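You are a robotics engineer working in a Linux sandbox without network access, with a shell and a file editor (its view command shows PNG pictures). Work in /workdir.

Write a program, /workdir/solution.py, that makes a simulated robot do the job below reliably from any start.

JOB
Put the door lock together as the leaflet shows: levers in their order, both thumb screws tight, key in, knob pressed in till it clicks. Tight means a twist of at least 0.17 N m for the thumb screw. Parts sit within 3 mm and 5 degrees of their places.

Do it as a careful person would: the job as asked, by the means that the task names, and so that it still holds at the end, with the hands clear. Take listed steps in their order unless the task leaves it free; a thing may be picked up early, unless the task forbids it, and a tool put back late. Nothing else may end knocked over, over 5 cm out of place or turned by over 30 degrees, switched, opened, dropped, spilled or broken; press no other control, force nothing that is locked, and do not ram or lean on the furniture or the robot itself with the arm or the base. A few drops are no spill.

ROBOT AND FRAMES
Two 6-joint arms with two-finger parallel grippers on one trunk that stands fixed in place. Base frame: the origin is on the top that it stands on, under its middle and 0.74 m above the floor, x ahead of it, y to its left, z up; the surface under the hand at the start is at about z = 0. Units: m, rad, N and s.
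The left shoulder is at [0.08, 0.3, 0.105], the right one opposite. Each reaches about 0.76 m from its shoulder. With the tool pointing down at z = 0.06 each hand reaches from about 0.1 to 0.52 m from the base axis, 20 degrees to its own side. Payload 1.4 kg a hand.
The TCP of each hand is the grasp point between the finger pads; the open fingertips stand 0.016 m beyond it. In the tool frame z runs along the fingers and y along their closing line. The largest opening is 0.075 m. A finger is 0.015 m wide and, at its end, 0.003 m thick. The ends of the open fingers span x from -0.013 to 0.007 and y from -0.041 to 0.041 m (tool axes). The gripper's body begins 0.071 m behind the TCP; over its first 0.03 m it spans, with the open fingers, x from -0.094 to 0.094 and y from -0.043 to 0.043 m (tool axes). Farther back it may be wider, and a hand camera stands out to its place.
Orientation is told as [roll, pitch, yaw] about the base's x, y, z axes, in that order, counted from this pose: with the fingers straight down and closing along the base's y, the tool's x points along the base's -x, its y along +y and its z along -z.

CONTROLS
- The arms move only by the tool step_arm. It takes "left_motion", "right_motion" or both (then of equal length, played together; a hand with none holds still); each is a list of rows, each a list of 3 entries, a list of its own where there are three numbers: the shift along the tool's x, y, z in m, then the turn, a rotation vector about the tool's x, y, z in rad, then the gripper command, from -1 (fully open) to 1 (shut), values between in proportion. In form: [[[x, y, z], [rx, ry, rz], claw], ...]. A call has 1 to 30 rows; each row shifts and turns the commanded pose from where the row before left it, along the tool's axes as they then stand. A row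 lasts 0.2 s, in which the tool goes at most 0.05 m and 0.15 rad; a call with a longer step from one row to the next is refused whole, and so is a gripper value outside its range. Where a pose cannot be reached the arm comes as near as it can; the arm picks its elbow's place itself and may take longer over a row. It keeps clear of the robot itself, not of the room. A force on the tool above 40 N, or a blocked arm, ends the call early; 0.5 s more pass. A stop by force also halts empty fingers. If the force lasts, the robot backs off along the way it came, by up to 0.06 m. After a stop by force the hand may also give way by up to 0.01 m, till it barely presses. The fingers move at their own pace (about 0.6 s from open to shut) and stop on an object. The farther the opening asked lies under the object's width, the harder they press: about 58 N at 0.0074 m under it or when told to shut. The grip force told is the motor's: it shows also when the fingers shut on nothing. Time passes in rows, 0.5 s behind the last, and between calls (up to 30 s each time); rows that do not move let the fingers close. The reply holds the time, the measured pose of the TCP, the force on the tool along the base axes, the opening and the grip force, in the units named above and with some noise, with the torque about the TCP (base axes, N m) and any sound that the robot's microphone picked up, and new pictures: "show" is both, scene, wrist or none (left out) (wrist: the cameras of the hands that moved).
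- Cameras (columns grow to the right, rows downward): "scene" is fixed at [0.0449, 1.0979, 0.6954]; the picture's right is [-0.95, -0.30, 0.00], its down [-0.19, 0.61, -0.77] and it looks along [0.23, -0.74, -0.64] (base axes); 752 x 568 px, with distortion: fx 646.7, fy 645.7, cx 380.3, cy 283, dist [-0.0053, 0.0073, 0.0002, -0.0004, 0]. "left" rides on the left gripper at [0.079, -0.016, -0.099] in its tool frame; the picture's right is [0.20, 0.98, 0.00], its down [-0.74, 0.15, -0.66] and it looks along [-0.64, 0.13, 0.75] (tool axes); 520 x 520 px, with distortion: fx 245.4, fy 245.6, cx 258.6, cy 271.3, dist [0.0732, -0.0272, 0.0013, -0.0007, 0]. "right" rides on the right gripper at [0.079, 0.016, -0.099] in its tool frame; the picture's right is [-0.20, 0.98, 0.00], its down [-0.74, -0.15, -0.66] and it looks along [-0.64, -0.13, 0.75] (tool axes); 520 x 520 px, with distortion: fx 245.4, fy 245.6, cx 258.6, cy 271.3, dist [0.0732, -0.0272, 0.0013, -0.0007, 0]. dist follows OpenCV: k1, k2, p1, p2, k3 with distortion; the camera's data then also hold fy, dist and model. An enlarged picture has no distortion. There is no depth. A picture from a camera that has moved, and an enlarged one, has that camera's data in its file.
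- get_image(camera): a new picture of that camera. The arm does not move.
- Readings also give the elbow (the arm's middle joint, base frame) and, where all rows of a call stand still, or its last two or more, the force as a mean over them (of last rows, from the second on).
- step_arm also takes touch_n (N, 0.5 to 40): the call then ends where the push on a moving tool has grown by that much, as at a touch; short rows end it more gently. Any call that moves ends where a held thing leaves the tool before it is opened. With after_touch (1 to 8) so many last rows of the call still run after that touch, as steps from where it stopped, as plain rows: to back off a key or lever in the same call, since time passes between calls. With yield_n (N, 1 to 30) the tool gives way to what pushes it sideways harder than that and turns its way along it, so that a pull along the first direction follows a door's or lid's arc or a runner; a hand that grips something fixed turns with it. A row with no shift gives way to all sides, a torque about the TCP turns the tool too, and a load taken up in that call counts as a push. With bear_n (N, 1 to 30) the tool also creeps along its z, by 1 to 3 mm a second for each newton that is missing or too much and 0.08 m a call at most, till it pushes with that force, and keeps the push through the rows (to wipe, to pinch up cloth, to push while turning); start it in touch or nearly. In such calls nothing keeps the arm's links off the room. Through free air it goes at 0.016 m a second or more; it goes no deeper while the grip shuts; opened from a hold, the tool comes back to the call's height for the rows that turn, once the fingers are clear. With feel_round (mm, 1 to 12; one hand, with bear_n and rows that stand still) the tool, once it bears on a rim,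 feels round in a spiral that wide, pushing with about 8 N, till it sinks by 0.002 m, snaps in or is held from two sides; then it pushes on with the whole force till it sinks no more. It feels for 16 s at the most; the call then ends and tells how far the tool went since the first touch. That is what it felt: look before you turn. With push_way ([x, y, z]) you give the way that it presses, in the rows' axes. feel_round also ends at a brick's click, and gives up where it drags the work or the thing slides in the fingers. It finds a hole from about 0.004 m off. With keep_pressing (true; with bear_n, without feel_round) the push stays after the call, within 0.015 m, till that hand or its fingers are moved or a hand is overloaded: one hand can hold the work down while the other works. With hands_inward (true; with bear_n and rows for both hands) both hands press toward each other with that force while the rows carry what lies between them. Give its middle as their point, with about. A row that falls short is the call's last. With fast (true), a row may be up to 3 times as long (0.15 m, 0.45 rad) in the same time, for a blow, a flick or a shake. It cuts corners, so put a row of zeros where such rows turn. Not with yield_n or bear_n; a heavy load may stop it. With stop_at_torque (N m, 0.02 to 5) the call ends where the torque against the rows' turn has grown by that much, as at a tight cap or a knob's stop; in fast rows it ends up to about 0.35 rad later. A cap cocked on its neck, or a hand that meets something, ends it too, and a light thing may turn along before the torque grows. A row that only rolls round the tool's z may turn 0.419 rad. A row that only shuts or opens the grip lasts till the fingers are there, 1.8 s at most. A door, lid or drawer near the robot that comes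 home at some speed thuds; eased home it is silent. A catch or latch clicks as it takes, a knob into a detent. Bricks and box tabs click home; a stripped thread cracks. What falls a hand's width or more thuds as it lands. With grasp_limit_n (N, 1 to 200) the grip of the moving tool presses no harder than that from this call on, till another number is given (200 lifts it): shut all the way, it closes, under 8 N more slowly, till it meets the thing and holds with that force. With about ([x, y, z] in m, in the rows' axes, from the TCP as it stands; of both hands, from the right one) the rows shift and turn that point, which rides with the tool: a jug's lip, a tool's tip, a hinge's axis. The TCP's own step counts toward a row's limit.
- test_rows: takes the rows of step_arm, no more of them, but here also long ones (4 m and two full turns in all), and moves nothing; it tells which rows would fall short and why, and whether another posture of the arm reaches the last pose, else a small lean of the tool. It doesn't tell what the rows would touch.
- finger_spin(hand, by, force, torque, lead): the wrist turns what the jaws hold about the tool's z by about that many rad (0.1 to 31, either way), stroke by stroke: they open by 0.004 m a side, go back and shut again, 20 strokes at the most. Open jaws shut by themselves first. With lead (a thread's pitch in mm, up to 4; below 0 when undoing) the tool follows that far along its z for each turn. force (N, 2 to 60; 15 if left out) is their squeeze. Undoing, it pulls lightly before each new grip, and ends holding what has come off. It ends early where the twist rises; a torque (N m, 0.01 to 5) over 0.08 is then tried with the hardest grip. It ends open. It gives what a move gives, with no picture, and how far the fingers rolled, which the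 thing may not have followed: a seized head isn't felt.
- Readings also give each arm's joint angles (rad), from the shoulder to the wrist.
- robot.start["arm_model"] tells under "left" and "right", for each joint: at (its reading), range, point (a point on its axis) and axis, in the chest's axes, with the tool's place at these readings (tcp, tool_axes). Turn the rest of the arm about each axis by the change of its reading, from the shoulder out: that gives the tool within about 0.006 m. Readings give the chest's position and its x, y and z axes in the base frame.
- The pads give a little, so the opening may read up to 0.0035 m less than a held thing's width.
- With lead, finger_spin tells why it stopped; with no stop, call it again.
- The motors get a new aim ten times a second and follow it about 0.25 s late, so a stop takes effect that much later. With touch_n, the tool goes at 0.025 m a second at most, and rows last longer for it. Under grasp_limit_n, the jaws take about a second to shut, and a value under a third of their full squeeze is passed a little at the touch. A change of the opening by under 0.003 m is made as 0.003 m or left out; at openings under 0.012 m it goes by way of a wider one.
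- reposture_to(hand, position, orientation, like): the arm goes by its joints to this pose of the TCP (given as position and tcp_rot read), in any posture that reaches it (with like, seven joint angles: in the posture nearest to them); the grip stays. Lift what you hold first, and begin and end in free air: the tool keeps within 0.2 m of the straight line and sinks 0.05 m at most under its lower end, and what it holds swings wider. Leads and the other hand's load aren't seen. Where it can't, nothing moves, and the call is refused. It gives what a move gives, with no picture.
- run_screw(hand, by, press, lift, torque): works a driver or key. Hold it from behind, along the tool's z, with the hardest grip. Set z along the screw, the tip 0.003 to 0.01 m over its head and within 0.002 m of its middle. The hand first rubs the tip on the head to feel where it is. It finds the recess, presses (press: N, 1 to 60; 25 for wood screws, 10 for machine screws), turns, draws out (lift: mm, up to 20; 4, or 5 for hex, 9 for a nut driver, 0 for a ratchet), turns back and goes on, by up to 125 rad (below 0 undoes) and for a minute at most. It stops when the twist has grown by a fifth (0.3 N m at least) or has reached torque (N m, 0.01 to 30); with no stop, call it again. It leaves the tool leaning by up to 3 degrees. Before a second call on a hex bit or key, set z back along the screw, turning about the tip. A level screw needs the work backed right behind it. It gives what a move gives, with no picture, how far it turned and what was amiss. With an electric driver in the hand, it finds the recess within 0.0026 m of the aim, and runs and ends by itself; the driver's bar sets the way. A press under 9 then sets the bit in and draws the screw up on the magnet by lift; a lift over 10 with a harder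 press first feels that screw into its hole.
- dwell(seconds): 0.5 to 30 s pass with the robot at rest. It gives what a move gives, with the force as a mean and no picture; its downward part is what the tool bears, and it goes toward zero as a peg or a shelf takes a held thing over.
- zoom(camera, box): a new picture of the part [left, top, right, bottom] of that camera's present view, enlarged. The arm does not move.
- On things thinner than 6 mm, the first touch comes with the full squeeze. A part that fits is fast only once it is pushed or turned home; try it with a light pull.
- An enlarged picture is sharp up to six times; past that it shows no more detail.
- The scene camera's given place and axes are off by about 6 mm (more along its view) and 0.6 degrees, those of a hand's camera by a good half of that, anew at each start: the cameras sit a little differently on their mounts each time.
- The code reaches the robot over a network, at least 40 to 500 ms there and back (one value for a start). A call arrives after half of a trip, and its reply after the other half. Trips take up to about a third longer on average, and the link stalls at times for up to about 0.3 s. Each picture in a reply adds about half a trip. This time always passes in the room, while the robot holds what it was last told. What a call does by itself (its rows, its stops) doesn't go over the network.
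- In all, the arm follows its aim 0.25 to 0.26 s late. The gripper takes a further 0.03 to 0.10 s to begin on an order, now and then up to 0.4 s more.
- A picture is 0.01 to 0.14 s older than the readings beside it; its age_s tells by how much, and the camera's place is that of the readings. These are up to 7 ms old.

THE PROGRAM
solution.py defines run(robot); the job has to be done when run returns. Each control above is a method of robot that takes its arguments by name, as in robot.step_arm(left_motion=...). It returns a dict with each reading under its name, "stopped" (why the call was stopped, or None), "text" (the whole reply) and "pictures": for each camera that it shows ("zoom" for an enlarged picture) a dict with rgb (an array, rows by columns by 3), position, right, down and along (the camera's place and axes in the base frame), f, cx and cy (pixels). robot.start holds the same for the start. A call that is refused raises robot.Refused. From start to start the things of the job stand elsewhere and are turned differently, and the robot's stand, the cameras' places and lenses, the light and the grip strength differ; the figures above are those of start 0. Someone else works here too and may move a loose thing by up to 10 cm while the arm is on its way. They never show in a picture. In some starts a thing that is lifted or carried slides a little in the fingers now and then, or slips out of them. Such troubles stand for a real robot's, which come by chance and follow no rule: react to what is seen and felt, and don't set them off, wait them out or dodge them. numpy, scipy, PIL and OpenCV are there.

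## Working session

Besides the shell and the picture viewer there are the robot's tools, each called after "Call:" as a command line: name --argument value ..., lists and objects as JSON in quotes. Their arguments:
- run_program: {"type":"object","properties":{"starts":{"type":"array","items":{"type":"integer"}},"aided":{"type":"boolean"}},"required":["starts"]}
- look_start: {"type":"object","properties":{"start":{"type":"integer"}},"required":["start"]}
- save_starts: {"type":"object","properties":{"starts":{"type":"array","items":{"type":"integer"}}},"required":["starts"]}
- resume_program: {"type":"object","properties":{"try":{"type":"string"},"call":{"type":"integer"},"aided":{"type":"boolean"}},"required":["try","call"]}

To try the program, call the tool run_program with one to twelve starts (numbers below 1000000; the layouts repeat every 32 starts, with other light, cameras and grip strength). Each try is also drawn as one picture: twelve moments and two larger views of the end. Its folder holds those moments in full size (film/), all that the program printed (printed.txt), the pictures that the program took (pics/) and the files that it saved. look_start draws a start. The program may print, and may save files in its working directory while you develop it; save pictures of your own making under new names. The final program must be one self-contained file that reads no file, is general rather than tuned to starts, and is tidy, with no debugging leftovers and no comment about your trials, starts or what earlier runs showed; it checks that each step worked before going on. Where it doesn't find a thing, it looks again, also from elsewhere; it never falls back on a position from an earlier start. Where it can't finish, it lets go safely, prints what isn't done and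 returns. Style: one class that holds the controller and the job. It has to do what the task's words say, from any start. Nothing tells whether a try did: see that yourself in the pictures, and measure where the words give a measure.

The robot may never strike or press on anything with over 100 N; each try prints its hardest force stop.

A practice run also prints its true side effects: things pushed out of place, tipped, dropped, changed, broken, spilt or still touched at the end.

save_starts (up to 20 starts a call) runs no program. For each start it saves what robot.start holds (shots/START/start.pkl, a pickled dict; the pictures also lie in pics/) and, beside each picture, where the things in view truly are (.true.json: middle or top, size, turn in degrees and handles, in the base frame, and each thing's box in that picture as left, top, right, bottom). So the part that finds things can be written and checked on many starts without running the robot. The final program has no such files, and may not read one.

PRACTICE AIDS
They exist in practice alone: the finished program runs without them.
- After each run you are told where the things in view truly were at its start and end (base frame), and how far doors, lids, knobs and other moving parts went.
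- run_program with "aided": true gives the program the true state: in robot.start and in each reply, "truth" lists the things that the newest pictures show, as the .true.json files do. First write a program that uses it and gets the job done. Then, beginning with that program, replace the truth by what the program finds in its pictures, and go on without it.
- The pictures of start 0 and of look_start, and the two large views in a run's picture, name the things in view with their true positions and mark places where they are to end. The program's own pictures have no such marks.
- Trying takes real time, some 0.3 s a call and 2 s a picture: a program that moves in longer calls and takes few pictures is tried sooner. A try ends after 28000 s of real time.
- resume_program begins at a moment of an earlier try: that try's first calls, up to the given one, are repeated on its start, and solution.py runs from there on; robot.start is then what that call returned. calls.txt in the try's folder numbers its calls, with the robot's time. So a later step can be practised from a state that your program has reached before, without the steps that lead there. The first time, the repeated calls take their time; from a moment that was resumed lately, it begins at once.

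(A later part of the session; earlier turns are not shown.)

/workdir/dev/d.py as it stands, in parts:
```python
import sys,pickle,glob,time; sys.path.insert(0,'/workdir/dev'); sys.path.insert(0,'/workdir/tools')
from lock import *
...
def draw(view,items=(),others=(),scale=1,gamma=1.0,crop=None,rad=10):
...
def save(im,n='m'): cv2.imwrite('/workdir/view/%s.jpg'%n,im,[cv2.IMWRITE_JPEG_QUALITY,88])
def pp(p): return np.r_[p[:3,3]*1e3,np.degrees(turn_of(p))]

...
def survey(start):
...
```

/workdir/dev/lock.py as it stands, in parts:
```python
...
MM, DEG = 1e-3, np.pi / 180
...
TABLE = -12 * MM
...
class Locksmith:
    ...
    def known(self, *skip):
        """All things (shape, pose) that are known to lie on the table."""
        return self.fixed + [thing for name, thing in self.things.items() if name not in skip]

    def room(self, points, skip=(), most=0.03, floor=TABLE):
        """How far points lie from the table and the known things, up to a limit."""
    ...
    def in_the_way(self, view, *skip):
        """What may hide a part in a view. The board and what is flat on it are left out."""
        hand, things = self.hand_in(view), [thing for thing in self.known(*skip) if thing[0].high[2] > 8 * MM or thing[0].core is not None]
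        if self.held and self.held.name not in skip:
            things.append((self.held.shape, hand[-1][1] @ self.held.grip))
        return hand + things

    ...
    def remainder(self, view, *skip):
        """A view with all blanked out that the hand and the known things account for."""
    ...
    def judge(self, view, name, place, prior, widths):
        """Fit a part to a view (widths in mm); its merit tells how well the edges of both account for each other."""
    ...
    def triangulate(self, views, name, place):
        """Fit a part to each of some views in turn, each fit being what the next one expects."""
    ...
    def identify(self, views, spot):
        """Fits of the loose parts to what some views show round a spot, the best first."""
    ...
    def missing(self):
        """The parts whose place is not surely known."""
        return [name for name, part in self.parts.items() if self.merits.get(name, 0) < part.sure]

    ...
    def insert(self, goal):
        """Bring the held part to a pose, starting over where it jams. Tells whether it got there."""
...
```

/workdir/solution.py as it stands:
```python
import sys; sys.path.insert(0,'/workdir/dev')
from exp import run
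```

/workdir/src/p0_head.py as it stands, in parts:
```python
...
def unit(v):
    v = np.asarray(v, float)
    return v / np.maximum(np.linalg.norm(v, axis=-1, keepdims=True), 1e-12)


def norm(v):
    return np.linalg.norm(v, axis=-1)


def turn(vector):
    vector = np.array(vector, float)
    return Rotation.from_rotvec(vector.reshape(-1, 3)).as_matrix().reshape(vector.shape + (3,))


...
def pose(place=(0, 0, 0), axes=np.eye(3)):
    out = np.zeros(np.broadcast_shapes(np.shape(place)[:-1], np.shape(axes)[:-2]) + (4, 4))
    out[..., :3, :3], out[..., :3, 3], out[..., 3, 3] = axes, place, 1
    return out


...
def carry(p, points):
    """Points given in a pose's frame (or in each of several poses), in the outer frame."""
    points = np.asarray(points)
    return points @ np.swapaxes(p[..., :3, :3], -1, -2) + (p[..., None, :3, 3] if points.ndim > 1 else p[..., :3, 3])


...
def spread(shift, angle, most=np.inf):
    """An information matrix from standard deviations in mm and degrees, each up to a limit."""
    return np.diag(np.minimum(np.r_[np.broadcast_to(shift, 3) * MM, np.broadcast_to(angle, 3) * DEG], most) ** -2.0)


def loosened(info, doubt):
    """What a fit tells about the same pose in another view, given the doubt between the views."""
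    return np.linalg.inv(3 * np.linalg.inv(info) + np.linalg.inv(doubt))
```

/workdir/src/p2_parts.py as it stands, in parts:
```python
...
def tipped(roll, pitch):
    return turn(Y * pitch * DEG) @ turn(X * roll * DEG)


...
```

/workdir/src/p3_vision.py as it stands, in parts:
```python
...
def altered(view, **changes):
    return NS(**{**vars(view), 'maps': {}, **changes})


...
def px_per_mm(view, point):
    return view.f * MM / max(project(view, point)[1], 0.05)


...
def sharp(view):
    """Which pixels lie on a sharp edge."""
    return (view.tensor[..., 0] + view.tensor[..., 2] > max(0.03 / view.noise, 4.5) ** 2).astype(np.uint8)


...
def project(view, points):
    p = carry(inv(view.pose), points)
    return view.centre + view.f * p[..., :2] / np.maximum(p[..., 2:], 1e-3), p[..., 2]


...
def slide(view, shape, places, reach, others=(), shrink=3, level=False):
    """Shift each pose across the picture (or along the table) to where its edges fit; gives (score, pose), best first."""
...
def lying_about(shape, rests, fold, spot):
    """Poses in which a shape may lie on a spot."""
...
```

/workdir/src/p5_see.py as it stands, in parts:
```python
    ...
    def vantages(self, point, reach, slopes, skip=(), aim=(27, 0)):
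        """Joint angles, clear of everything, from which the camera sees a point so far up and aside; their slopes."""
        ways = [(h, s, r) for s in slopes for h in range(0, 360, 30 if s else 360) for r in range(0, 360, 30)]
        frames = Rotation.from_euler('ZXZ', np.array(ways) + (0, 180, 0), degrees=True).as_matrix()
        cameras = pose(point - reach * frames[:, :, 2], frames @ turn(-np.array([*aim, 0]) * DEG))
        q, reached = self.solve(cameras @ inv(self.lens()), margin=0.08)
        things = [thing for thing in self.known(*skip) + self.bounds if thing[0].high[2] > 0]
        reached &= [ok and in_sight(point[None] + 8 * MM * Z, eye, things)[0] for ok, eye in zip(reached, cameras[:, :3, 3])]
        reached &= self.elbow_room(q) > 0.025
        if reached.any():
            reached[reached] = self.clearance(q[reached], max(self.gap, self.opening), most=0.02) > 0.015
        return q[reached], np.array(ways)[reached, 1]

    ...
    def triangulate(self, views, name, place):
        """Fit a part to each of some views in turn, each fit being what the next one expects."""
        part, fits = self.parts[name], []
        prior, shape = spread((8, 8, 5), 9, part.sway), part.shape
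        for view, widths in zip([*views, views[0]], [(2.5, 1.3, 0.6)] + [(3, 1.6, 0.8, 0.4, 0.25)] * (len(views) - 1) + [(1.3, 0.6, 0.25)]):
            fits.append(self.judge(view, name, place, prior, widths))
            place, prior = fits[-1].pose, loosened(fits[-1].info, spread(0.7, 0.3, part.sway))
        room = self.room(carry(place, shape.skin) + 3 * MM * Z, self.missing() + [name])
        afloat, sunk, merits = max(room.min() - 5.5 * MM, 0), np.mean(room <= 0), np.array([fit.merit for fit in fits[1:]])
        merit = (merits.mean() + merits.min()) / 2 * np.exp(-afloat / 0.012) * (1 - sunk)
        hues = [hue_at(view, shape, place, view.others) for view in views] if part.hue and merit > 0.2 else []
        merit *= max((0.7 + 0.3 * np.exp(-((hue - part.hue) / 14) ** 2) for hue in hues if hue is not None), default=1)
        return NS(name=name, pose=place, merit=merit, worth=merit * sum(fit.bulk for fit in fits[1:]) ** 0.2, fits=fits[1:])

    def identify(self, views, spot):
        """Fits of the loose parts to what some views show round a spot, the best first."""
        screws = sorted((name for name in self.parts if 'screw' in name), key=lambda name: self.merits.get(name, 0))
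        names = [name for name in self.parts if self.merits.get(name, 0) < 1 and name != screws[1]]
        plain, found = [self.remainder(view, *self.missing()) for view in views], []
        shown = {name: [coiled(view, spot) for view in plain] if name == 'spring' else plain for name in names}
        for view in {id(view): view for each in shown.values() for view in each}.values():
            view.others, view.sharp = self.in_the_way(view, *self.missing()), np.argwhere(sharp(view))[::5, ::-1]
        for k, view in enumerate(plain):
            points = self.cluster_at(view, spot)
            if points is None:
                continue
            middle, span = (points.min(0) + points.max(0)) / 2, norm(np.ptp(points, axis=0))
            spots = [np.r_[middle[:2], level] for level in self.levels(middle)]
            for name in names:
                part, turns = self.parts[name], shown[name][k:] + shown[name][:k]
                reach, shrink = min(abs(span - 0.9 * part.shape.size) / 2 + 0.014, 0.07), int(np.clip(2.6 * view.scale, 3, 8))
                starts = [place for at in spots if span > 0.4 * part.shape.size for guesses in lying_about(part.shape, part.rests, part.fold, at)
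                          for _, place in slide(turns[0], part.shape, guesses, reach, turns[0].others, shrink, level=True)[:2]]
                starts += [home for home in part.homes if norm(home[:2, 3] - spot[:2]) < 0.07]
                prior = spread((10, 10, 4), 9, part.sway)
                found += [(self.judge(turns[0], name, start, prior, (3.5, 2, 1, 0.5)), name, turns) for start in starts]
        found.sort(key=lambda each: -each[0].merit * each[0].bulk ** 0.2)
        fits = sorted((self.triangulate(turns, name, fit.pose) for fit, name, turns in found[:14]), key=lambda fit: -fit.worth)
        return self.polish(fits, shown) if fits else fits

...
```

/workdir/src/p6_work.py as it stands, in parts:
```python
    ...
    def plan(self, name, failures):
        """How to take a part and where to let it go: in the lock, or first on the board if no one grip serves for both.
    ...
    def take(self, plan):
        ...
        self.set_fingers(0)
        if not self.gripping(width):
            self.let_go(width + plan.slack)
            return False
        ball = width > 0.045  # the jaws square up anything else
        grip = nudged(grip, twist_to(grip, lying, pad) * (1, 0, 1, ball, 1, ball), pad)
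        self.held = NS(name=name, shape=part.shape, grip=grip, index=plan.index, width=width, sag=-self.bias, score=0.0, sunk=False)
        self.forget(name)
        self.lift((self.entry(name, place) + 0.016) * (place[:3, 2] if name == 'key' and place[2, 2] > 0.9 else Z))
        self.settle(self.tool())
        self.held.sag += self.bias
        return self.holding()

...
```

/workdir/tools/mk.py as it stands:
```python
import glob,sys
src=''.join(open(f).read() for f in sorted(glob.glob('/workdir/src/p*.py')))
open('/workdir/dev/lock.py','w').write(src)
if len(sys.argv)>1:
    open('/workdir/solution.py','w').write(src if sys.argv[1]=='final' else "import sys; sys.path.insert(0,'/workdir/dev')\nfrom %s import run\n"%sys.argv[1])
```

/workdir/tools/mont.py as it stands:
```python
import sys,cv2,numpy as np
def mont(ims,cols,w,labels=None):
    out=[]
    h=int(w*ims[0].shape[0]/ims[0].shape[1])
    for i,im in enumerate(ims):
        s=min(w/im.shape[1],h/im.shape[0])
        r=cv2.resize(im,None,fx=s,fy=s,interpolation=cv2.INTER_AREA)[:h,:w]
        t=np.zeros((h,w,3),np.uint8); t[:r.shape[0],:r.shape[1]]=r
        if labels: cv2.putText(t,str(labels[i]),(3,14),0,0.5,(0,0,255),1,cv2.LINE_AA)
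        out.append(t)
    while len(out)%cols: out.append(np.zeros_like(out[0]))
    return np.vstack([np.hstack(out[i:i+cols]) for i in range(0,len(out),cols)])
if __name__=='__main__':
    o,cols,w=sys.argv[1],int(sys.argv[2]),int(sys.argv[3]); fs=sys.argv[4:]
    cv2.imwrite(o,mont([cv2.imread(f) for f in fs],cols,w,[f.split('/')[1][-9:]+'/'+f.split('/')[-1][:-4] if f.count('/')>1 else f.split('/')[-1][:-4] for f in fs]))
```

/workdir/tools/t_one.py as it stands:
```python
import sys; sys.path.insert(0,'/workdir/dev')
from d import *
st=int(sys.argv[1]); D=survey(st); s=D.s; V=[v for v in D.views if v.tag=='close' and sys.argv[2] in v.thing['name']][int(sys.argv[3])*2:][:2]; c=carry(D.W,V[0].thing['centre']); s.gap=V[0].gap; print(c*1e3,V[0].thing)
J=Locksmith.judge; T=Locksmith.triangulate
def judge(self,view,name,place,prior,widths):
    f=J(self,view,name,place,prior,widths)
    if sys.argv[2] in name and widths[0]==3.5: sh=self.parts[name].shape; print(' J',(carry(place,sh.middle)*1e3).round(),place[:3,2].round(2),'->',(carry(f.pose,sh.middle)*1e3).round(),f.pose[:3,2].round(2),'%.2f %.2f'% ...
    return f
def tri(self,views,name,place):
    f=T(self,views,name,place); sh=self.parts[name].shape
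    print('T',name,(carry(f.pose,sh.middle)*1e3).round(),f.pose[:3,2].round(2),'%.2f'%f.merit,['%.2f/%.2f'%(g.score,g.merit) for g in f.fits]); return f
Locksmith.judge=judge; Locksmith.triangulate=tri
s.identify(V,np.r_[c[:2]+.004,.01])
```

```bash
cd /workdir && python tools/mk.py exp && grep -E "checkpoint" runs/032_start4/log.txt; (python tools/t_one.py 45 follower 0 2>&1 | tail -50)
```

```text
== checkpoint lock call 12 t 32 real 31 {'step': 21, 'zoom': 5}
== checkpoint found call 159 t 385 real 449 {'step': 239, 'zoom': 86, 'test': 1}
== checkpoint latch bolt call 220 t 486 real 576 {'step': 343, 'zoom': 104, 'test': 1}
== checkpoint follower call 324 t 704 real 829 {'step': 552, 'zoom': 126, 'test': 1}
== checkpoint noplan spring call 324 t 704 real 831 {'step': 552, 'zoom': 126, 'test': 1}
== checkpoint refound call 332 t 721 real 851 {'step': 563, 'zoom': 131, 'test': 1}
== checkpoint spring call 389 t 822 real 941 {'step': 634, 'zoom': 144, 'test': 1}
== checkpoint dead bolt call 455 t 922 real 1047 {'step': 718, 'zoom': 160, 'test': 1}
== checkpoint brass lever call 506 t 1002 real 1138 {'step': 792, 'zoom': 172, 'test': 1}
== checkpoint copper lever call 555 t 1082 real 1218 {'step': 854, 'zoom': 183, 'test': 1}
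== checkpoint blue lever call 599 t 1155 real 1294 {'step': 914, 'zoom': 195, 'test': 1}
== checkpoint cover call 648 t 1236 real 1391 {'step': 992, 'zoom': 207, 'test': 1}
== checkpoint first screw call 689 t 1305 real 1472 {'step': 1056, 'zoom': 218, 'test': 1}
== checkpoint second screw call 733 t 1378 real 1556 {'step': 1122, 'zoom': 229, 'test': 2}
== checkpoint tight first screw call 812 t 1651 real 2051 {'step': 1615, 'zoom': 230, 'test': 2}
== checkpoint tight second screw call 899 t 1958 real 2615 {'step': 2176, 'zoom': 232, 'test': 2}
== checkpoint key call 956 t 2038 real 2815 {'step': 2353, 'zoom': 251, 'test': 2}
== checkpoint knob call 1216 t 2412 real 3638 {'step': 3044, 'zoom': 357, 'test': 2}
 J [ -70. -195.    2.] [-0. -0. -1.] -> [ -67. -197.    2.] [-0.07 -0.2  -0.98] 0.04 0.03
 J [ -74. -197.    1.] [-0.75 -0.66  0.  ] -> [ -70. -202.   -1.] [-0.7  -0.68  0.23] 0.07 0.05
 J [ -71. -200.    1.] [-0.57 -0.82  0.  ] -> [ -69. -202.    3.] [-0.46 -0.88  0.13] 0.06 0.04
 J [ -74. -195.   -1.] [-0.66 -0.75  0.  ] -> [ -74. -197.   -3.] [-0.7  -0.69  0.19] 0.09 0.07
 J [ -73. -199.   -1.] [-0.82 -0.57  0.  ] -> [ -71. -199.   -2.] [-0.73 -0.67  0.13] 0.06 0.05
 J [ -70. -198.   -1.] [-0.66 -0.75  0.  ] -> [ -73. -198.   -2.] [-0.68 -0.72  0.15] 0.06 0.04
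 J [ -71. -200.   -1.] [-0.46 -0.89  0.  ] -> [ -73. -201.   -2.] [-0.36 -0.91  0.19] 0.06 0.04
T follower [ -73. -198.   -4.] [ 0.58 -0.81 -0.01] 0.09 ['0.06/0.05', '0.30/0.24']
T follower [ -73. -198.   -3.] [ 0.58 -0.82 -0.02] 0.10 ['0.06/0.05', '0.30/0.24']
T dead bolt [ -73. -195.    9.] [ 0.18 -0.92 -0.34] 0.05 ['0.01/0.01', '0.23/0.17']
T follower [ -69. -196.   -7.] [ 0.64 -0.73  0.25] 0.07 ['0.07/0.05', '0.27/0.19']
T follower [ -67. -193.   -1.] [ 0.64 -0.72  0.27] 0.07 ['0.05/0.04', '0.23/0.17']
T dead bolt [ -72. -195.    8.] [ 0.18 -0.92 -0.34] 0.05 ['0.01/0.01', '0.24/0.18']
T first screw [ -61. -190.    1.] [-0.73 -0.53  0.44] 0.05 ['0.03/0.02', '0.24/0.16']
T first screw [ -63. -197.  -13.] [-0.76 -0.52  0.39] 0.05 ['0.05/0.03', '0.30/0.21']
T first screw [ -61. -190.    1.] [-0.73 -0.53  0.44] 0.06 ['0.04/0.03', '0.25/0.17']
T copper lever [-122. -181.   -6.] [ 0.06 -0.34  0.94] 0.05 ['0.02/0.01', '0.30/0.18']
T first screw [ -67. -190.   12.] [-0.72  0.65 -0.25] 0.03 ['0.06/0.04', '0.18/0.13']
T first screw [ -62. -193.   -5.] [-0.76 -0.52  0.39] 0.07 ['0.06/0.03', '0.27/0.18']
T first screw [ -67. -190.   13.] [-0.68  0.69 -0.25] 0.03 ['0.06/0.04', '0.21/0.15']
T brass lever [-120. -183.   -1.] [-0.16  0.32 -0.94] 0.04 ['0.01/0.00', '0.25/0.16']
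T follower [ -68. -196.   -9.] [ 0.64 -0.73  0.25] 0.06 ['0.06/0.04', '0.25/0.18']
T follower [ -71. -197.   -8.] [ 0.59 -0.81  0.03] 0.07 ['0.26/0.19', '0.07/0.05']
T follower [ -70. -196.   -0.] [ 0.75 -0.63  0.19] 0.06 ['0.04/0.03', '0.21/0.16']
T follower [ -72. -197.   -1.] [-0.63  0.77 -0.13] 0.08 ['0.24/0.18', '0.06/0.05']
T follower [ -67. -195.   -7.] [-0.62  0.74 -0.26] 0.07 ['0.07/0.05', '0.24/0.17']
T follower [ -72. -198.   -3.] [ 0.58 -0.82 -0.03] 0.10 ['0.31/0.25', '0.06/0.05']
T follower [ -72. -198.   -2.] [ 0.64 -0.75  0.17] 0.09 ['0.07/0.05', '0.29/0.22']
T follower [ -72. -198.   -3.] [ 0.58 -0.82 -0.03] 0.10 ['0.31/0.25', '0.06/0.05']
T follower [ -73. -198.   -3.] [ 0.58 -0.82 -0.02] 0.10 ['0.06/0.05', '0.30/0.24']
T follower [ -72. -198.   -3.] [ 0.58 -0.82 -0.03] 0.10 ['0.31/0.24', '0.06/0.05']
T follower [ -73. -199.   -4.] [ 0.58 -0.81  0.01] 0.09 ['0.05/0.04', '0.29/0.23']
T follower [ -74. -198.   -6.] [ 0.39 -0.9  -0.18] 0.06 ['0.18/0.15', '0.05/0.03']
T follower [ -73. -198.   -3.] [ 0.58 -0.82 -0.02] 0.10 ['0.06/0.05', '0.31/0.25']
T follower [ -72. -196.    1.] [ 0.61 -0.75  0.27] 0.10 ['0.27/0.21', '0.07/0.06']
T follower [ -73. -196.   -1.] [ 0.61 -0.77  0.16] 0.10 ['0.08/0.06', '0.30/0.23']
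T follower [ -72. -196.    1.] [ 0.61 -0.75  0.27] 0.09 ['0.27/0.21', '0.07/0.06']
T follower [ -72. -197.   -0.] [ 0.64 -0.71  0.29] 0.09 ['0.07/0.05', '0.27/0.21']
T follower [ -71. -196.    1.] [ 0.63 -0.74  0.23] 0.09 ['0.25/0.19', '0.07/0.06']
T follower [ -73. -199.   -4.] [ 0.67 -0.68  0.3 ] 0.07 ['0.06/0.04', '0.23/0.18']
T follower [ -71. -196.    1.] [ 0.63 -0.74  0.23] 0.09 ['0.22/0.17', '0.08/0.06']
T follower [ -73. -197.   -1.] [ 0.63 -0.76  0.19] 0.10 ['0.07/0.06', '0.28/0.21']
T follower [ -71. -196.    1.] [ 0.63 -0.75  0.22] 0.09 ['0.21/0.16', '0.08/0.06']
T follower [ -72. -196.    0.] [ 0.62 -0.74  0.27] 0.09 ['0.07/0.05', '0.26/0.20']
T follower [ -72. -198.   -4.] [ 0.23 -0.95 -0.22] 0.07 ['0.16/0.12', '0.09/0.06']
T follower [ -72. -196.    1.] [ 0.64 -0.72  0.25] 0.10 ['0.07/0.05', '0.30/0.23']
T follower [ -72. -196.    1.] [ 0.63 -0.73  0.26] 0.10 ['0.30/0.23', '0.07/0.05']
T follower [ -73. -198.   -4.] [ 0.58 -0.81 -0.01] 0.10 ['0.06/0.05', '0.30/0.25']
T follower [ -72. -196.    0.] [ 0.63 -0.73  0.26] 0.10 ['0.30/0.23', '0.07/0.05']
T follower [ -72. -198.   -2.] [ 0.63 -0.75  0.22] 0.08 ['0.07/0.05', '0.24/0.19']
```

```bash
cd /workdir && cat > tools/t_show.py <<'EOF'
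import sys; sys.path.insert(0,'/workdir/dev')
from d import *
st=int(sys.argv[1]); D=survey(st); s=D.s; V=[v for v in D.views if v.tag=='close' and sys.argv[2] in v.thing['name']][int(sys.argv[3])*2:][:2]; c=carry(D.W,V[0].thing['centre']); s.gap=V[0].gap; print(c*1e3,V[0].thing)
F=s.identify(V,np.r_[c[:2]+.004,.01]); f=F[0]; sh=s.parts[f.name].shape; print(f.name,f.merit,[(g.score,g.merit) for g in f.fits],[v.noise for v in V])
ims=[]
for v in V:
    r=s.remainder(v,*s.missing()); e=np.sqrt(r.tensor[...,0]+r.tensor[...,2]); E=altered(v,rgb=np.dstack([np.clip(e*20,0,255).astype(np.uint8)]*3))
    px=project(v,c)[0]; h=int(px_per_mm(v,c)*sh.size*1e3*.8)
    cut=lambda im: cv2.resize(cv2.getRectSubPix(im,(4*h,4*h),tuple(2*px)),(400,400))
    ims+=[cut(draw(v,scale=2,gamma=.7)),cut(draw(v,[(sh,f.pose)],scale=2,gamma=.7,rad=14)),cut(draw(E,scale=2))]
save(mont(ims,3,400))
EOF
python tools/t_show.py 45 follower 0
```

```text
[ -73. -197.   -2.] {'name': 'spindle follower', 'centre': [0.133, 0.323, 0.01], 'size': [0.026, 0.028, 0.028], 'yaw': -54.0, 'tilt': 90, 'foot_top_z': [-0.007, 0.028]}
follower 0.10260479876792189 [(0.0760405179081706, np.float64(0.05913539709892924)), (0.30215911325345157, np.float64(0.23301300377489984))] [0.00885007157921791, 0.0099442508071661]
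```

View /workdir/view/m.jpg

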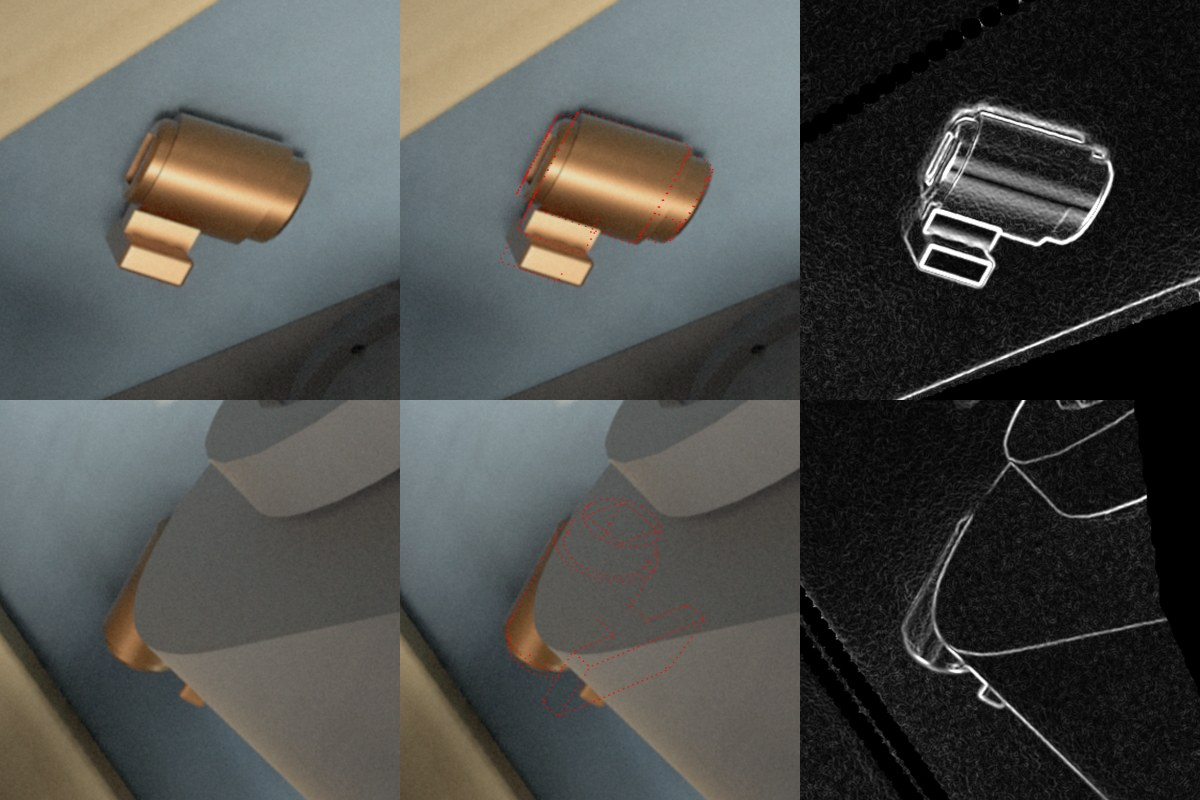

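```bash
cd /workdir && python tools/t_show.py 49 screw 0; cp view/m.jpg view/a.jpg; python tools/t_show.py 49 screw 1;  cp view/m.jpg view/b.jpg; python tools/t_show.py 33 key 0; cp view/m.jpg view/c.jpg; python tools/mont.py view/m.jpg 2 800 view/a.jpg view/b.jpg view/c.jpg
```

```text
[-56. 176.  -3.] {'name': 'thumb screw', 'centre': [0.506, 0.306, 0.009], 'size': [0.023, 0.023, 0.025], 'yaw': 54.0, 'tilt': 49, 'foot_top_z': [-0.011, 0.03]}
first screw 0.22116312952177708 [(0.3338737963843809, np.float64(0.22028387285924886)), (0.3222607634511917, np.float64(0.22919493572803712))] [0.0023765149526298046, 0.0024339300580322742]
[   5. -124.   13.] {'name': 'thumb screw', 'centre': [0.206, 0.245, 0.025], 'size': [0.023, 0.023, 0.025], 'yaw': 124.0, 'tilt': 0, 'foot_top_z': [0.012, 0.037]}
first screw 0.39630641756706514 [(0.44350672673274316, np.float64(0.3944093309784613)), (0.4603220631740907, np.float64(0.4044215645424416))] [0.0063089122995734215, 0.005322616547346115]
[  52. -125.   38.] {'name': 'door key', 'centre': [0.255, 0.198, 0.05], 'size': [0.029, 0.006, 0.075], 'yaw': -90.0, 'tilt': 4, 'foot_top_z': [0.011, 0.088]}
key 0.31732216544036623 [(0.7219958177542122, np.float64(0.5060590644608303)), (0.4996192108371669, np.float64(0.33322190685664244))] [0.005186188500374556, 0.0060537452809512615]
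```

View /workdir/view/m.jpg

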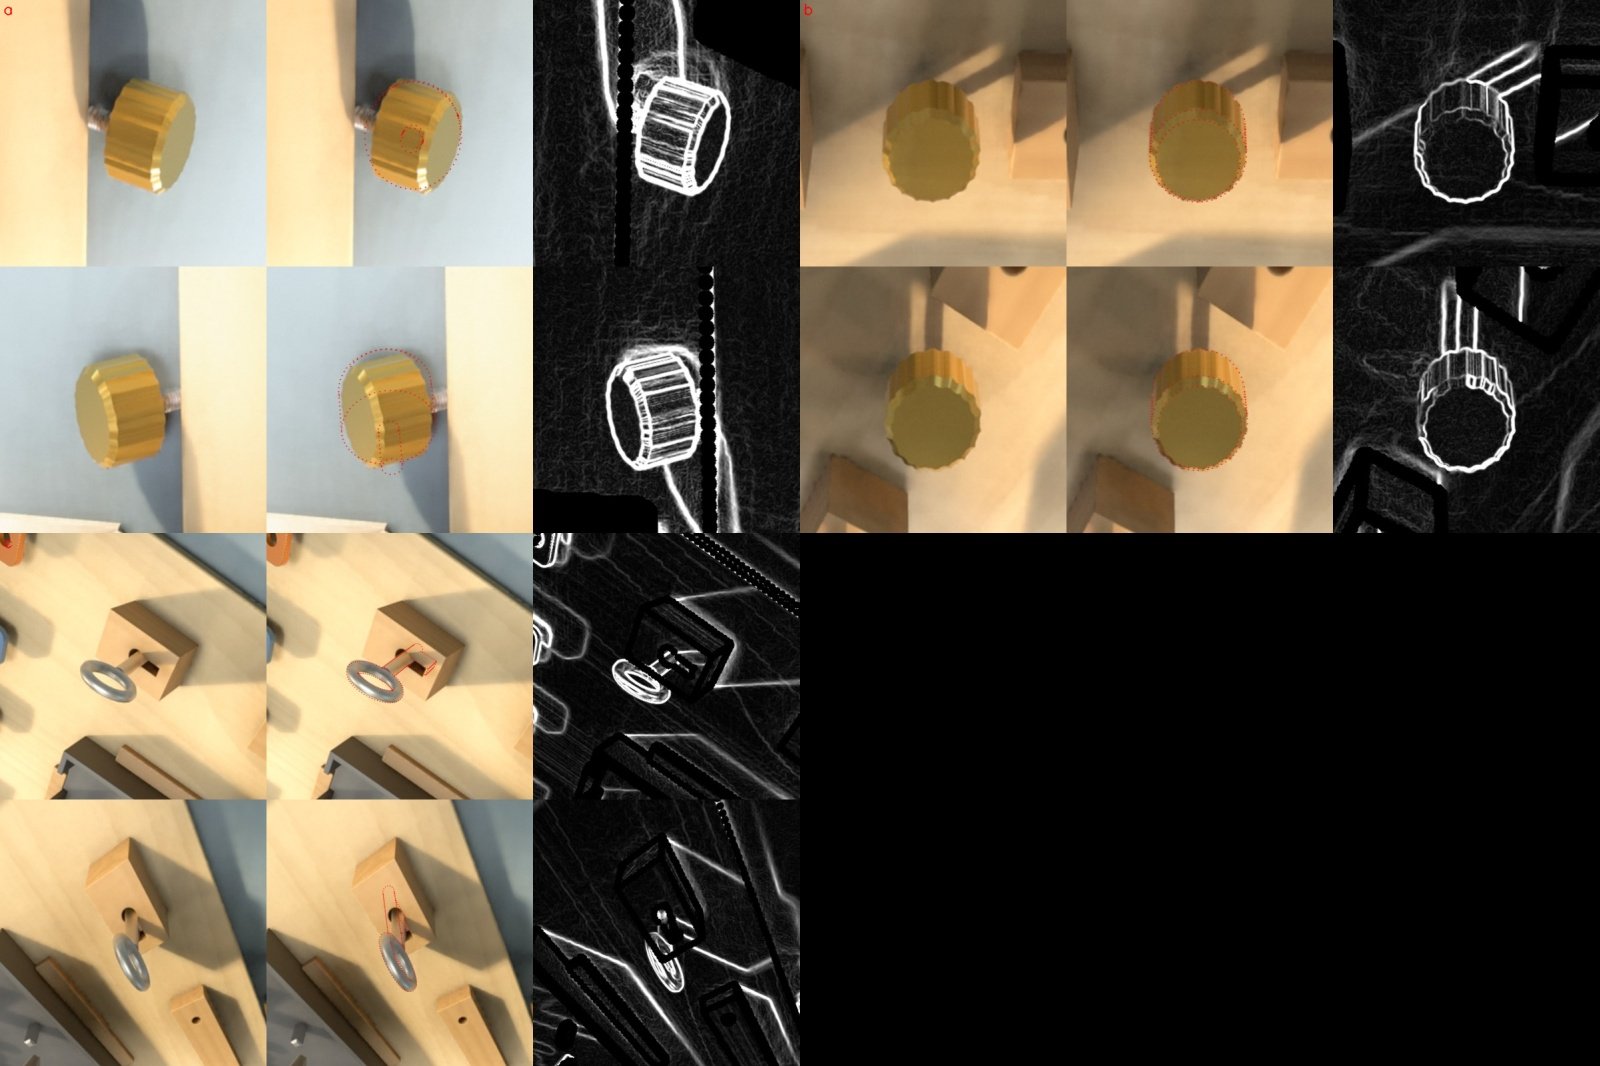

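```bash
cd /workdir && python tools/t_one.py 49 screw 0 2>&1 | cut -c1-150 | head -50
```

```text
[-56. 176.  -3.] {'name': 'thumb screw', 'centre': [0.506, 0.306, 0.009], 'size': [0.023, 0.023, 0.025], 'yaw': 54.0, 'tilt': 49, 'foot_top_z': [-0.01
 J [-62. 176.   0.] [0. 0. 1.] -> [-65. 177.   2.] [ 0.11 -0.13  0.99] 0.24 0.16
 J [-57. 180.   0.] [ 0. -0. -1.] -> [-56. 180.   0.] [ 0.22  0.26 -0.94] 0.30 0.24
 J [-63. 179.  -1.] [1. 0. 0.] -> [-60. 181.  -6.] [ 0.99 -0.    0.1 ] 0.21 0.16
 J [-63. 178.  -1.] [0.97 0.24 0.  ] -> [-60. 180.  -7.] [0.98 0.14 0.16] 0.24 0.18
 J [-55. 178.  -2.] [-0.91 -0.22  0.34] -> [-47. 183. -11.] [-0.93 -0.11  0.35] 0.29 0.22
 J [-55. 180.  -2.] [-0.83 -0.44  0.34] -> [-47. 182. -11.] [-0.92 -0.12  0.38] 0.27 0.20
 J [-57. 180.  -3.] [-0.59 -0.52  0.62] -> [-52. 181.  -7.] [-0.56 -0.22  0.8 ] 0.24 0.20
 J [-55. 180.  -3.] [-0.7  -0.37  0.62] -> [-50. 182. -10.] [-0.61 -0.19  0.77] 0.22 0.19
 J [-68. 173.  12.] [0. 0. 1.] -> [-68. 173.  11.] [ 0.08 -0.06  0.99] 0.27 0.18
 J [-64. 176.  12.] [ 0. -0. -1.] -> [-62. 177.   8.] [-0.14 -0.   -0.99] 0.22 0.15
 J [-84. 170.  11.] [ 0.12 -0.99  0.  ] -> [-83. 170.  14.] [ 0.11 -0.99 -0.13] 0.21 0.14
 J [-70. 174.  11.] [0.97 0.24 0.  ] -> [-67. 174.   7.] [0.98 0.09 0.16] 0.21 0.14
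 J [-61. 175.  10.] [-0.91 -0.22  0.34] -> [-62. 176.   9.] [-0.89 -0.25  0.38] 0.27 0.16
 J [-60. 176.  10.] [-0.83 -0.44  0.34] -> [-54. 180.   1.] [-0.9  -0.29  0.32] 0.18 0.12
 J [-62. 176.   9.] [-0.59 -0.52  0.62] -> [-65. 175.  11.] [-0.64 -0.26  0.72] 0.26 0.16
 J [-62. 176.   9.] [-0.7  -0.37  0.62] -> [-55. 180.  -1.] [-0.56 -0.24  0.79] 0.21 0.17
 J [-54. 176.   0.] [0. 0. 1.] -> [-54. 176.   3.] [ 0.23 -0.11  0.97] 0.28 0.20
 J [-59. 179.   0.] [ 0. -0. -1.] -> [-56. 178.   2.] [-0.12  0.06 -0.99] 0.23 0.17
 J [-60. 179.  -1.] [ 0.97 -0.24  0.  ] -> [-61. 179.  -3.] [ 0.98 -0.17 -0.06] 0.17 0.11
 J [-56. 179.  -1.] [-0.97 -0.24  0.  ] -> [-51. 178.   3.] [-0.96 -0.26  0.01] 0.15 0.10
 J [-62. 179.  -2.] [ 0.91 -0.22  0.34] -> [-61. 179.  -2.] [ 0.89 -0.19  0.42] 0.25 0.16
 J [-62. 178.  -2.] [0.94 0.   0.34] -> [-60. 177.   2.] [1.   0.01 0.09] 0.23 0.14
 J [-62. 179.  -3.] [ 0.77 -0.19  0.62] -> [-61. 180.  -5.] [ 0.66 -0.16  0.73] 0.25 0.19
 J [-62. 178.  -3.] [0.79 0.   0.62] -> [-62. 180.  -6.] [ 0.72 -0.12  0.69] 0.29 0.21
 J [-48. 172.  12.] [0. 0. 1.] -> [-52. 174.   8.] [ 0.25 -0.13  0.96] 0.28 0.20
 J [-53. 175.  12.] [ 0. -0. -1.] -> [-53. 176.  10.] [-0.14  0.03 -0.99] 0.25 0.19
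 J [-50. 177.  11.] [-0.97 -0.24  0.  ] -> [-46. 176.  13.] [-0.92 -0.38 -0.05] 0.16 0.11
 J [-48. 175.  11.] [-1. -0.  0.] -> [-46. 174.  12.] [-0.99 -0.1   0.07] 0.18 0.11
 J [-56. 176.  10.] [ 0.91 -0.22  0.34] -> [-58. 175.   6.] [ 0.92 -0.08  0.39] 0.30 0.18
 J [-55. 174.  10.] [0.94 0.   0.34] -> [-57. 174.  10.] [ 1.   -0.01 -0.01] 0.23 0.14
 J [-56. 176.   9.] [ 0.77 -0.19  0.62] -> [-56. 177.   4.] [ 0.59 -0.19  0.79] 0.21 0.14
 J [-55. 174.   9.] [0.79 0.   0.62] -> [-57. 174.   7.] [0.78 0.03 0.62] 0.28 0.17
T first screw [-58. 177.   4.] [ 0.29  0.31 -0.91] 0.20 ['0.29/0.20', '0.30/0.23']
T first screw [-43. 185. -20.] [-0.89  0.    0.46] 0.04 ['0.10/0.07', '0.34/0.26']
T dead bolt [-66. 171.  15.] [-0.    0.97  0.23] 0.04 ['0.12/0.05', '0.13/0.04']
T first screw [-60. 179.  -3.] [ 0.52 -0.26  0.81] 0.18 ['0.22/0.15', '0.36/0.27']
T first screw [-52. 174.   8.] [ 0.31 -0.05  0.95] 0.08 ['0.07/0.04', '0.30/0.22']
T first screw [-55. 180.  -4.] [-0.4  -0.26  0.88] 0.19 ['0.29/0.18', '0.26/0.21']
T first screw [-44. 184. -20.] [-0.9  -0.03  0.44] 0.05 ['0.10/0.07', '0.34/0.26']
T first screw [-53. 173.   8.] [ 0.33 -0.03  0.94] 0.08 ['0.07/0.04', '0.33/0.24']
T first screw [-51. 182. -10.] [-0.57 -0.22  0.79] 0.10 ['0.14/0.07', '0.29/0.24']
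T key [-81. 178.  -7.] [ 0.99 -0.01  0.15] 0.10 ['0.20/0.12', '0.27/0.18']
T first screw [-60. 179.  -4.] [ 0.53 -0.25  0.81] 0.16 ['0.21/0.14', '0.28/0.22']
T first screw [-56. 178.   4.] [-0.16  0.23 -0.96] 0.19 ['0.22/0.17', '0.32/0.25']
T first screw [-70. 172.  14.] [ 0.14 -0.01  0.99] 0.06 ['0.06/0.03', '0.28/0.18']
T blue lever [-92. 179. -22.] [-0.24 -0.21  0.95] 0.02 ['0.23/0.08', '0.26/0.13']
T first screw [-59. 177.   4.] [ 0.35  0.29 -0.89] 0.22 ['0.30/0.21', '0.34/0.25']
T first screw [-58. 177.   3.] [ 0.18  0.32 -0.93] 0.21 ['0.30/0.23', '0.29/0.20']
T first screw [-59. 177.   4.] [ 0.38  0.27 -0.88] 0.18 ['0.25/0.17', '0.29/0.22']
```

```bash
cd /workdir && cat > /tmp/t1.py <<'EOF'
import sys; sys.path.insert(0,'/workdir/dev')
from d import *
D=survey(49); s=D.s; V=[v for v in D.views if v.tag=='close' and 'screw' in v.thing['name']][:2]; c=carry(D.W,V[0].thing['centre']); s.gap=V[0].gap
plain=[s.remainder(v,*s.missing()) for v in V]
for v in plain: v.others, v.sharp = s.in_the_way(v, *s.missing()), np.argwhere(sharp(v))[::5, ::-1]
P=s.parts['first screw']
G=lying_about(P.shape,[tipped(0,52)],P.fold,np.r_[c[:2],TABLE])[0]
for k in (0,1):
  t=time.time(); R=slide(plain[k],P.shape,G,.014,plain[k].others,int(np.clip(2.6*plain[k].scale,3,8)),level=True); print(time.time()-t, plain[k].scale)
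  for sc,p in R[:14]:
    t=time.time(); j=s.judge(plain[k],'first screw',p,spread((10,10,4),9),(3.5,2,1,.5)); t1=time.time()-t
    f=s.triangulate(plain[k:]+plain[:k],'first screw',j.pose)
    print('%.2f'%sc,p[:3,2].round(2),(carry(p,P.shape.middle)*1e3).round(),'J %.2f'%j.merit,(carry(f.pose,P.shape.middle)*1e3).round(),f.pose[:3,2].round(2),'%.2f'%f.merit,['%.2f/%.2f'%(g.score,g.merit) for g in f.fits],'%.3f'%t1)
EOF
python /tmp/t1.py
```

```text
0.03973793983459473 5.025194192146654
0.39 [-0.59 -0.52  0.62] [-52. 183.  -3.] J 0.22 [-55. 180.  -3.] [-0.45 -0.22  0.86] 0.18 ['0.28/0.18', '0.24/0.19'] 0.009
0.39 [-0.77 -0.19  0.62] [-52. 180.  -3.] J 0.18 [-50. 181. -10.] [-0.61 -0.18  0.77] 0.10 ['0.12/0.07', '0.27/0.23'] 0.009
0.39 [-0.7  -0.37  0.62] [-52. 181.  -3.] J 0.17 [-52. 181.  -8.] [-0.54 -0.24  0.81] 0.13 ['0.16/0.09', '0.32/0.26'] 0.008
0.38 [0.09 0.78 0.62] [-56. 174.  -3.] J 0.51 [-57. 175.  -2.] [0.04 0.76 0.64] 0.50 ['0.61/0.51', '0.63/0.53'] 0.008
0.37 [-0.79 -0.    0.62] [-51. 178.  -3.] J 0.18 [-49. 182. -13.] [-0.66 -0.2   0.73] 0.10 ['0.14/0.08', '0.31/0.26'] 0.008
0.37 [-0.45 -0.65  0.62] [-54. 185.  -3.] J 0.25 [-55. 180.  -4.] [-0.39 -0.26  0.88] 0.18 ['0.27/0.18', '0.25/0.20'] 0.009
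0.37 [-0.09  0.78  0.62] [-56. 176.  -3.] J 0.51 [-57. 175.  -2.] [0.04 0.76 0.64] 0.51 ['0.61/0.52', '0.63/0.54'] 0.009
0.35 [-0.28 -0.74  0.62] [-54. 185.  -3.] J 0.23 [-54. 184.  -1.] [-0.38 -0.9   0.23] 0.15 ['0.21/0.14', '0.23/0.19'] 0.009
0.34 [-0.77  0.19  0.62] [-51. 176.  -3.] J 0.19 [-52. 181.  -7.] [-0.5  -0.25  0.83] 0.13 ['0.18/0.10', '0.29/0.23'] 0.008
0.33 [-0.09 -0.78  0.62] [-55. 185.  -3.] J 0.18 [-52. 185.  -5.] [-0.41 -0.86  0.3 ] 0.12 ['0.15/0.09', '0.25/0.21'] 0.009
0.33 [0.28 0.74 0.62] [-58. 176.  -3.] J 0.52 [-57. 175.  -2.] [0.05 0.76 0.65] 0.51 ['0.62/0.52', '0.62/0.52'] 0.008
0.32 [ 0.28 -0.74  0.62] [-57. 183.  -3.] J 0.18 [-59. 183.  -3.] [ 0.45 -0.73  0.51] 0.17 ['0.30/0.21', '0.21/0.16'] 0.009
0.32 [ 0.09 -0.78  0.62] [-57. 184.  -3.] J 0.14 [-54. 185.  -7.] [-0.2  -0.93  0.3 ] 0.09 ['0.17/0.10', '0.17/0.13'] 0.009
0.31 [ 0.45 -0.65  0.62] [-59. 181.  -3.] J 0.18 [-58. 182.  -2.] [ 0.64 -0.69  0.36] 0.15 ['0.24/0.15', '0.21/0.15'] 0.008
0.039339542388916016 5.043355146457553
0.43 [ 0.77 -0.19  0.62] [-61. 180.  -3.] J 0.21 [-60. 179.  -4.] [ 0.53 -0.25  0.81] 0.16 ['0.20/0.14', '0.30/0.23'] 0.008
0.41 [0.79 0.   0.62] [-61. 178.  -3.] J 0.22 [-61. 180.  -5.] [ 0.59 -0.24  0.77] 0.17 ['0.22/0.15', '0.29/0.22'] 0.008
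0.41 [ 0.7  -0.37  0.62] [-61. 180.  -3.] J 0.19 [-60. 179.  -4.] [ 0.44 -0.3   0.85] 0.20 ['0.26/0.18', '0.36/0.27'] 0.008
0.40 [ 0.45 -0.65  0.62] [-59. 181.  -3.] J 0.23 [-59. 180.  -2.] [ 0.49 -0.75  0.45] 0.15 ['0.20/0.13', '0.28/0.20'] 0.008
0.40 [ 0.59 -0.52  0.62] [-59. 179.  -3.] J 0.21 [-60. 179.  -3.] [ 0.48 -0.28  0.83] 0.18 ['0.23/0.16', '0.35/0.26'] 0.008
0.39 [ 0.28 -0.74  0.62] [-58. 181.  -3.] J 0.19 [-59. 181.  -3.] [ 0.41 -0.77  0.48] 0.15 ['0.20/0.13', '0.31/0.22'] 0.008
0.39 [0.77 0.19 0.62] [-61. 176.  -3.] J 0.19 [-60. 179.  -2.] [ 0.5  -0.27  0.82] 0.19 ['0.23/0.16', '0.35/0.26'] 0.009
0.37 [0.09 0.78 0.62] [-57. 174.  -3.] J 0.53 [-58. 175.  -3.] [0.04 0.76 0.65] 0.50 ['0.63/0.53', '0.59/0.49'] 0.009
0.37 [ 0.09 -0.78  0.62] [-56. 181.  -3.] J 0.20 [-59. 181.  -3.] [ 0.4  -0.77  0.49] 0.15 ['0.19/0.13', '0.30/0.21'] 0.009
0.35 [-0.09  0.78  0.62] [-57. 174.  -3.] J 0.51 [-58. 175.  -2.] [0.04 0.76 0.65] 0.50 ['0.64/0.54', '0.59/0.50'] 0.009
0.34 [-0.28 -0.74  0.62] [-56. 181.  -3.] J 0.13 [-59. 183. -10.] [-0.14 -0.74  0.65] 0.12 ['0.23/0.13', '0.27/0.18'] 0.010
0.34 [-0.09 -0.78  0.62] [-56. 181.  -3.] J 0.14 [-58. 182.  -5.] [ 0.16 -0.82  0.55] 0.15 ['0.21/0.13', '0.28/0.19'] 0.009
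0.33 [0.28 0.74 0.62] [-59. 175.  -3.] J 0.49 [-58. 175.  -3.] [0.04 0.76 0.65] 0.50 ['0.64/0.54', '0.60/0.50'] 0.010
0.33 [-0.59 -0.52  0.62] [-55. 181.  -3.] J 0.12 [-57. 182.  -6.] [-0.67 -0.57  0.49] 0.12 ['0.21/0.12', '0.21/0.14'] 0.010
```

```bash
cd /workdir && python - <<'EOF'
import sys; sys.path.insert(0,'tools'); from sub import sub
sub('src/p5_see.py',
"""            place, prior = fits[-1].pose, loosened(fits[-1].info, spread(0.7, 0.3, part.sway))
""","""            place, prior = fits[-1].pose, loosened(fits[-1].info, spread(0.7, 0.3, part.sway))
        for home in part.homes[:1]:
            top = carry(place, 0.8 * shape.high * Z)
            if norm(top - carry(home, 0.8 * shape.high * Z)) < 0.012:  # its rest holds its foot
                place = pose(home[:3, 3], turn(np.cross(place[:3, 2], unit(top - home[:3, 3]))) @ place[:3, :3])
""",
"""                          for _, place in slide(turns[0], part.shape, guesses, reach, turns[0].others, shrink, level=True)[:2]]
""","""                          for _, place in slide(turns[0], part.shape, guesses, reach, turns[0].others, shrink, level=True)[:many]]
""",
"""                part, turns = self.parts[name], shown[name][k:] + shown[name][:k]
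""","""                part, turns = self.parts[name], shown[name][k:] + shown[name][:k]
                many = 10 if part.shape.size < 0.05 and name != 'spring' else 2
""",
"""        things = [thing for thing in self.known(*skip) + self.bounds if thing[0].high[2] > 0]
""","""        things = [thing for thing in self.known(*skip) + self.bounds if thing[0].high[2] > 0]
        aside = norm((np.linspace(point, cameras[:, :3, 3], 9)[1:5] - self.points[0] @ self.stand[:3, :3].T - self.stand[:3, 3])[..., :2])
        reached &= aside.min(0) > min(0.085, norm((point - carry(self.stand, self.points[0]))[:2]))  # the shoulder hides nothing
""")
sub('src/p6_work.py',"""(place[:3, 2] if name == 'key' and place[2, 2] > 0.9 else Z))""","""(plan.place[:3, 2] if name == 'key' and place[2, 2] > 0.9 else Z))""")
sub('src/p5_see.py',"""        aside = norm((np.linspace(point, cameras[:, :3, 3], 9)[1:5] - self.points[0] @ self.stand[:3, :3].T - self.stand[:3, 3])[..., :2])
        reached &= aside.min(0) > min(0.085, norm((point - carry(self.stand, self.points[0]))[:2]))  # the shoulder hides nothing
""","""        aside = norm((np.linspace(point, cameras[:, :3, 3], 9)[:5] - carry(self.stand, self.points[0]))[..., :2])
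        reached &= aside.min(0) >= np.minimum(0.085, aside[0])  # the shoulder hides nothing
""")
EOF
python tools/mk.py exp && time python tools/t_id.py key screw follower 2>&1 | tail
```

```text
(42, 'key', 'BAD') ('blue lever', np.float64(0.32), 'key', np.float64(0.31), array([134.,  51., -28.]), -4, 0)
(49, 'key', 'BAD') ('first screw', np.float64(0.49), 'key', np.float64(0.37), array([-47.,   1., -26.]), -4, -66)
follower 7 merit [0.1  0.52] next [0.   0.57] err [1.4 2.4 5.4] tilt 0 hue  t 9
key 5 merit [0.31 0.36] next [0.25 0.95] err [1.9 0.4 0.6] tilt 1 hue  t 11
first screw 14 merit [0.35 0.43] next [0.   0.47] err [1.7 2.  2.3] tilt 1 hue  t 7
real	2m9.800s
user	4m1.156s
sys	0m1.058s
```

```bash
cd /workdir && cat > /tmp/t1.py <<'EOF'
import sys; sys.path.insert(0,'/workdir/dev')
from d import *
for st in (33,42,62):
    D=survey(st); s=D.s; V=[v for v in D.views if v.tag=='close' and 'key' in v.thing['name']][:2]; c=carry(D.W,V[0].thing['centre']); s.gap=V[0].gap
    plain=[s.remainder(v,*s.missing()) for v in V]
    for v in plain: v.others, v.sharp = s.in_the_way(v, *s.missing()), np.argwhere(sharp(v))[::5, ::-1]
    P=s.parts['key']
    for h in P.homes:
        f=s.triangulate(plain,'key',h); room=s.room(carry(f.pose,P.shape.skin)+3*MM*Z,s.missing())
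        print(st,pp(f.pose).round(1),'%.2f'%f.merit,['%.2f/%.2f sh%.2f n%d'%(g.score,g.merit,g.share,g.count) for g in f.fits],'sunk %.2f'%np.mean(room<=0))
EOF
python /tmp/t1.py
```

```text
33 [  56.  -125.     0.    -0.2   -3.7   -0.3] 0.38 ['0.44/0.33 sh0.80 n114', '0.72/0.50 sh0.70 n127'] sunk 0.00
33 [  56.  -125.     0.    -0.2   -3.7   -0.3] 0.37 ['0.43/0.33 sh0.79 n117', '0.72/0.50 sh0.70 n127'] sunk 0.00
33 [  56.  -125.     0.    -0.2   -3.7   -0.3] 0.37 ['0.44/0.33 sh0.81 n117', '0.71/0.50 sh0.71 n129'] sunk 0.00
33 [  56.  -125.     0.    -0.2   -3.7   -0.4] 0.35 ['0.40/0.30 sh0.80 n115', '0.72/0.50 sh0.69 n126'] sunk 0.00
42 [  56.  -125.     0.     0.6   -3.9   -0.1] 0.27 ['0.63/0.47 sh0.75 n134', '0.28/0.20 sh0.69 n139'] sunk 0.00
42 [  56.  -125.     0.     0.5   -3.9   -0.2] 0.26 ['0.61/0.46 sh0.75 n133', '0.28/0.20 sh0.67 n136'] sunk 0.00
42 [  56.  -125.     0.     0.6   -3.9   -0.1] 0.27 ['0.62/0.47 sh0.76 n135', '0.29/0.20 sh0.68 n137'] sunk 0.00
42 [  56.  -125.     0.     0.4   -4.    -0.1] 0.28 ['0.68/0.50 sh0.74 n129', '0.28/0.20 sh0.72 n135'] sunk 0.00
62 [  56.  -125.     0.     0.1   -3.7    0.3] 0.41 ['0.64/0.46 sh0.72 n131', '0.56/0.40 sh0.68 n129'] sunk 0.00
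62 [  56.  -125.     0.     0.1   -3.7    0.3] 0.41 ['0.64/0.46 sh0.73 n132', '0.57/0.40 sh0.66 n129'] sunk 0.00
62 [  56.  -125.     0.     0.2   -3.8    0.2] 0.44 ['0.64/0.46 sh0.72 n131', '0.62/0.44 sh0.68 n129'] sunk 0.00
62 [  56.  -125.     0.     0.2   -3.7    0.3] 0.42 ['0.64/0.46 sh0.73 n131', '0.57/0.40 sh0.66 n129'] sunk 0.00
```

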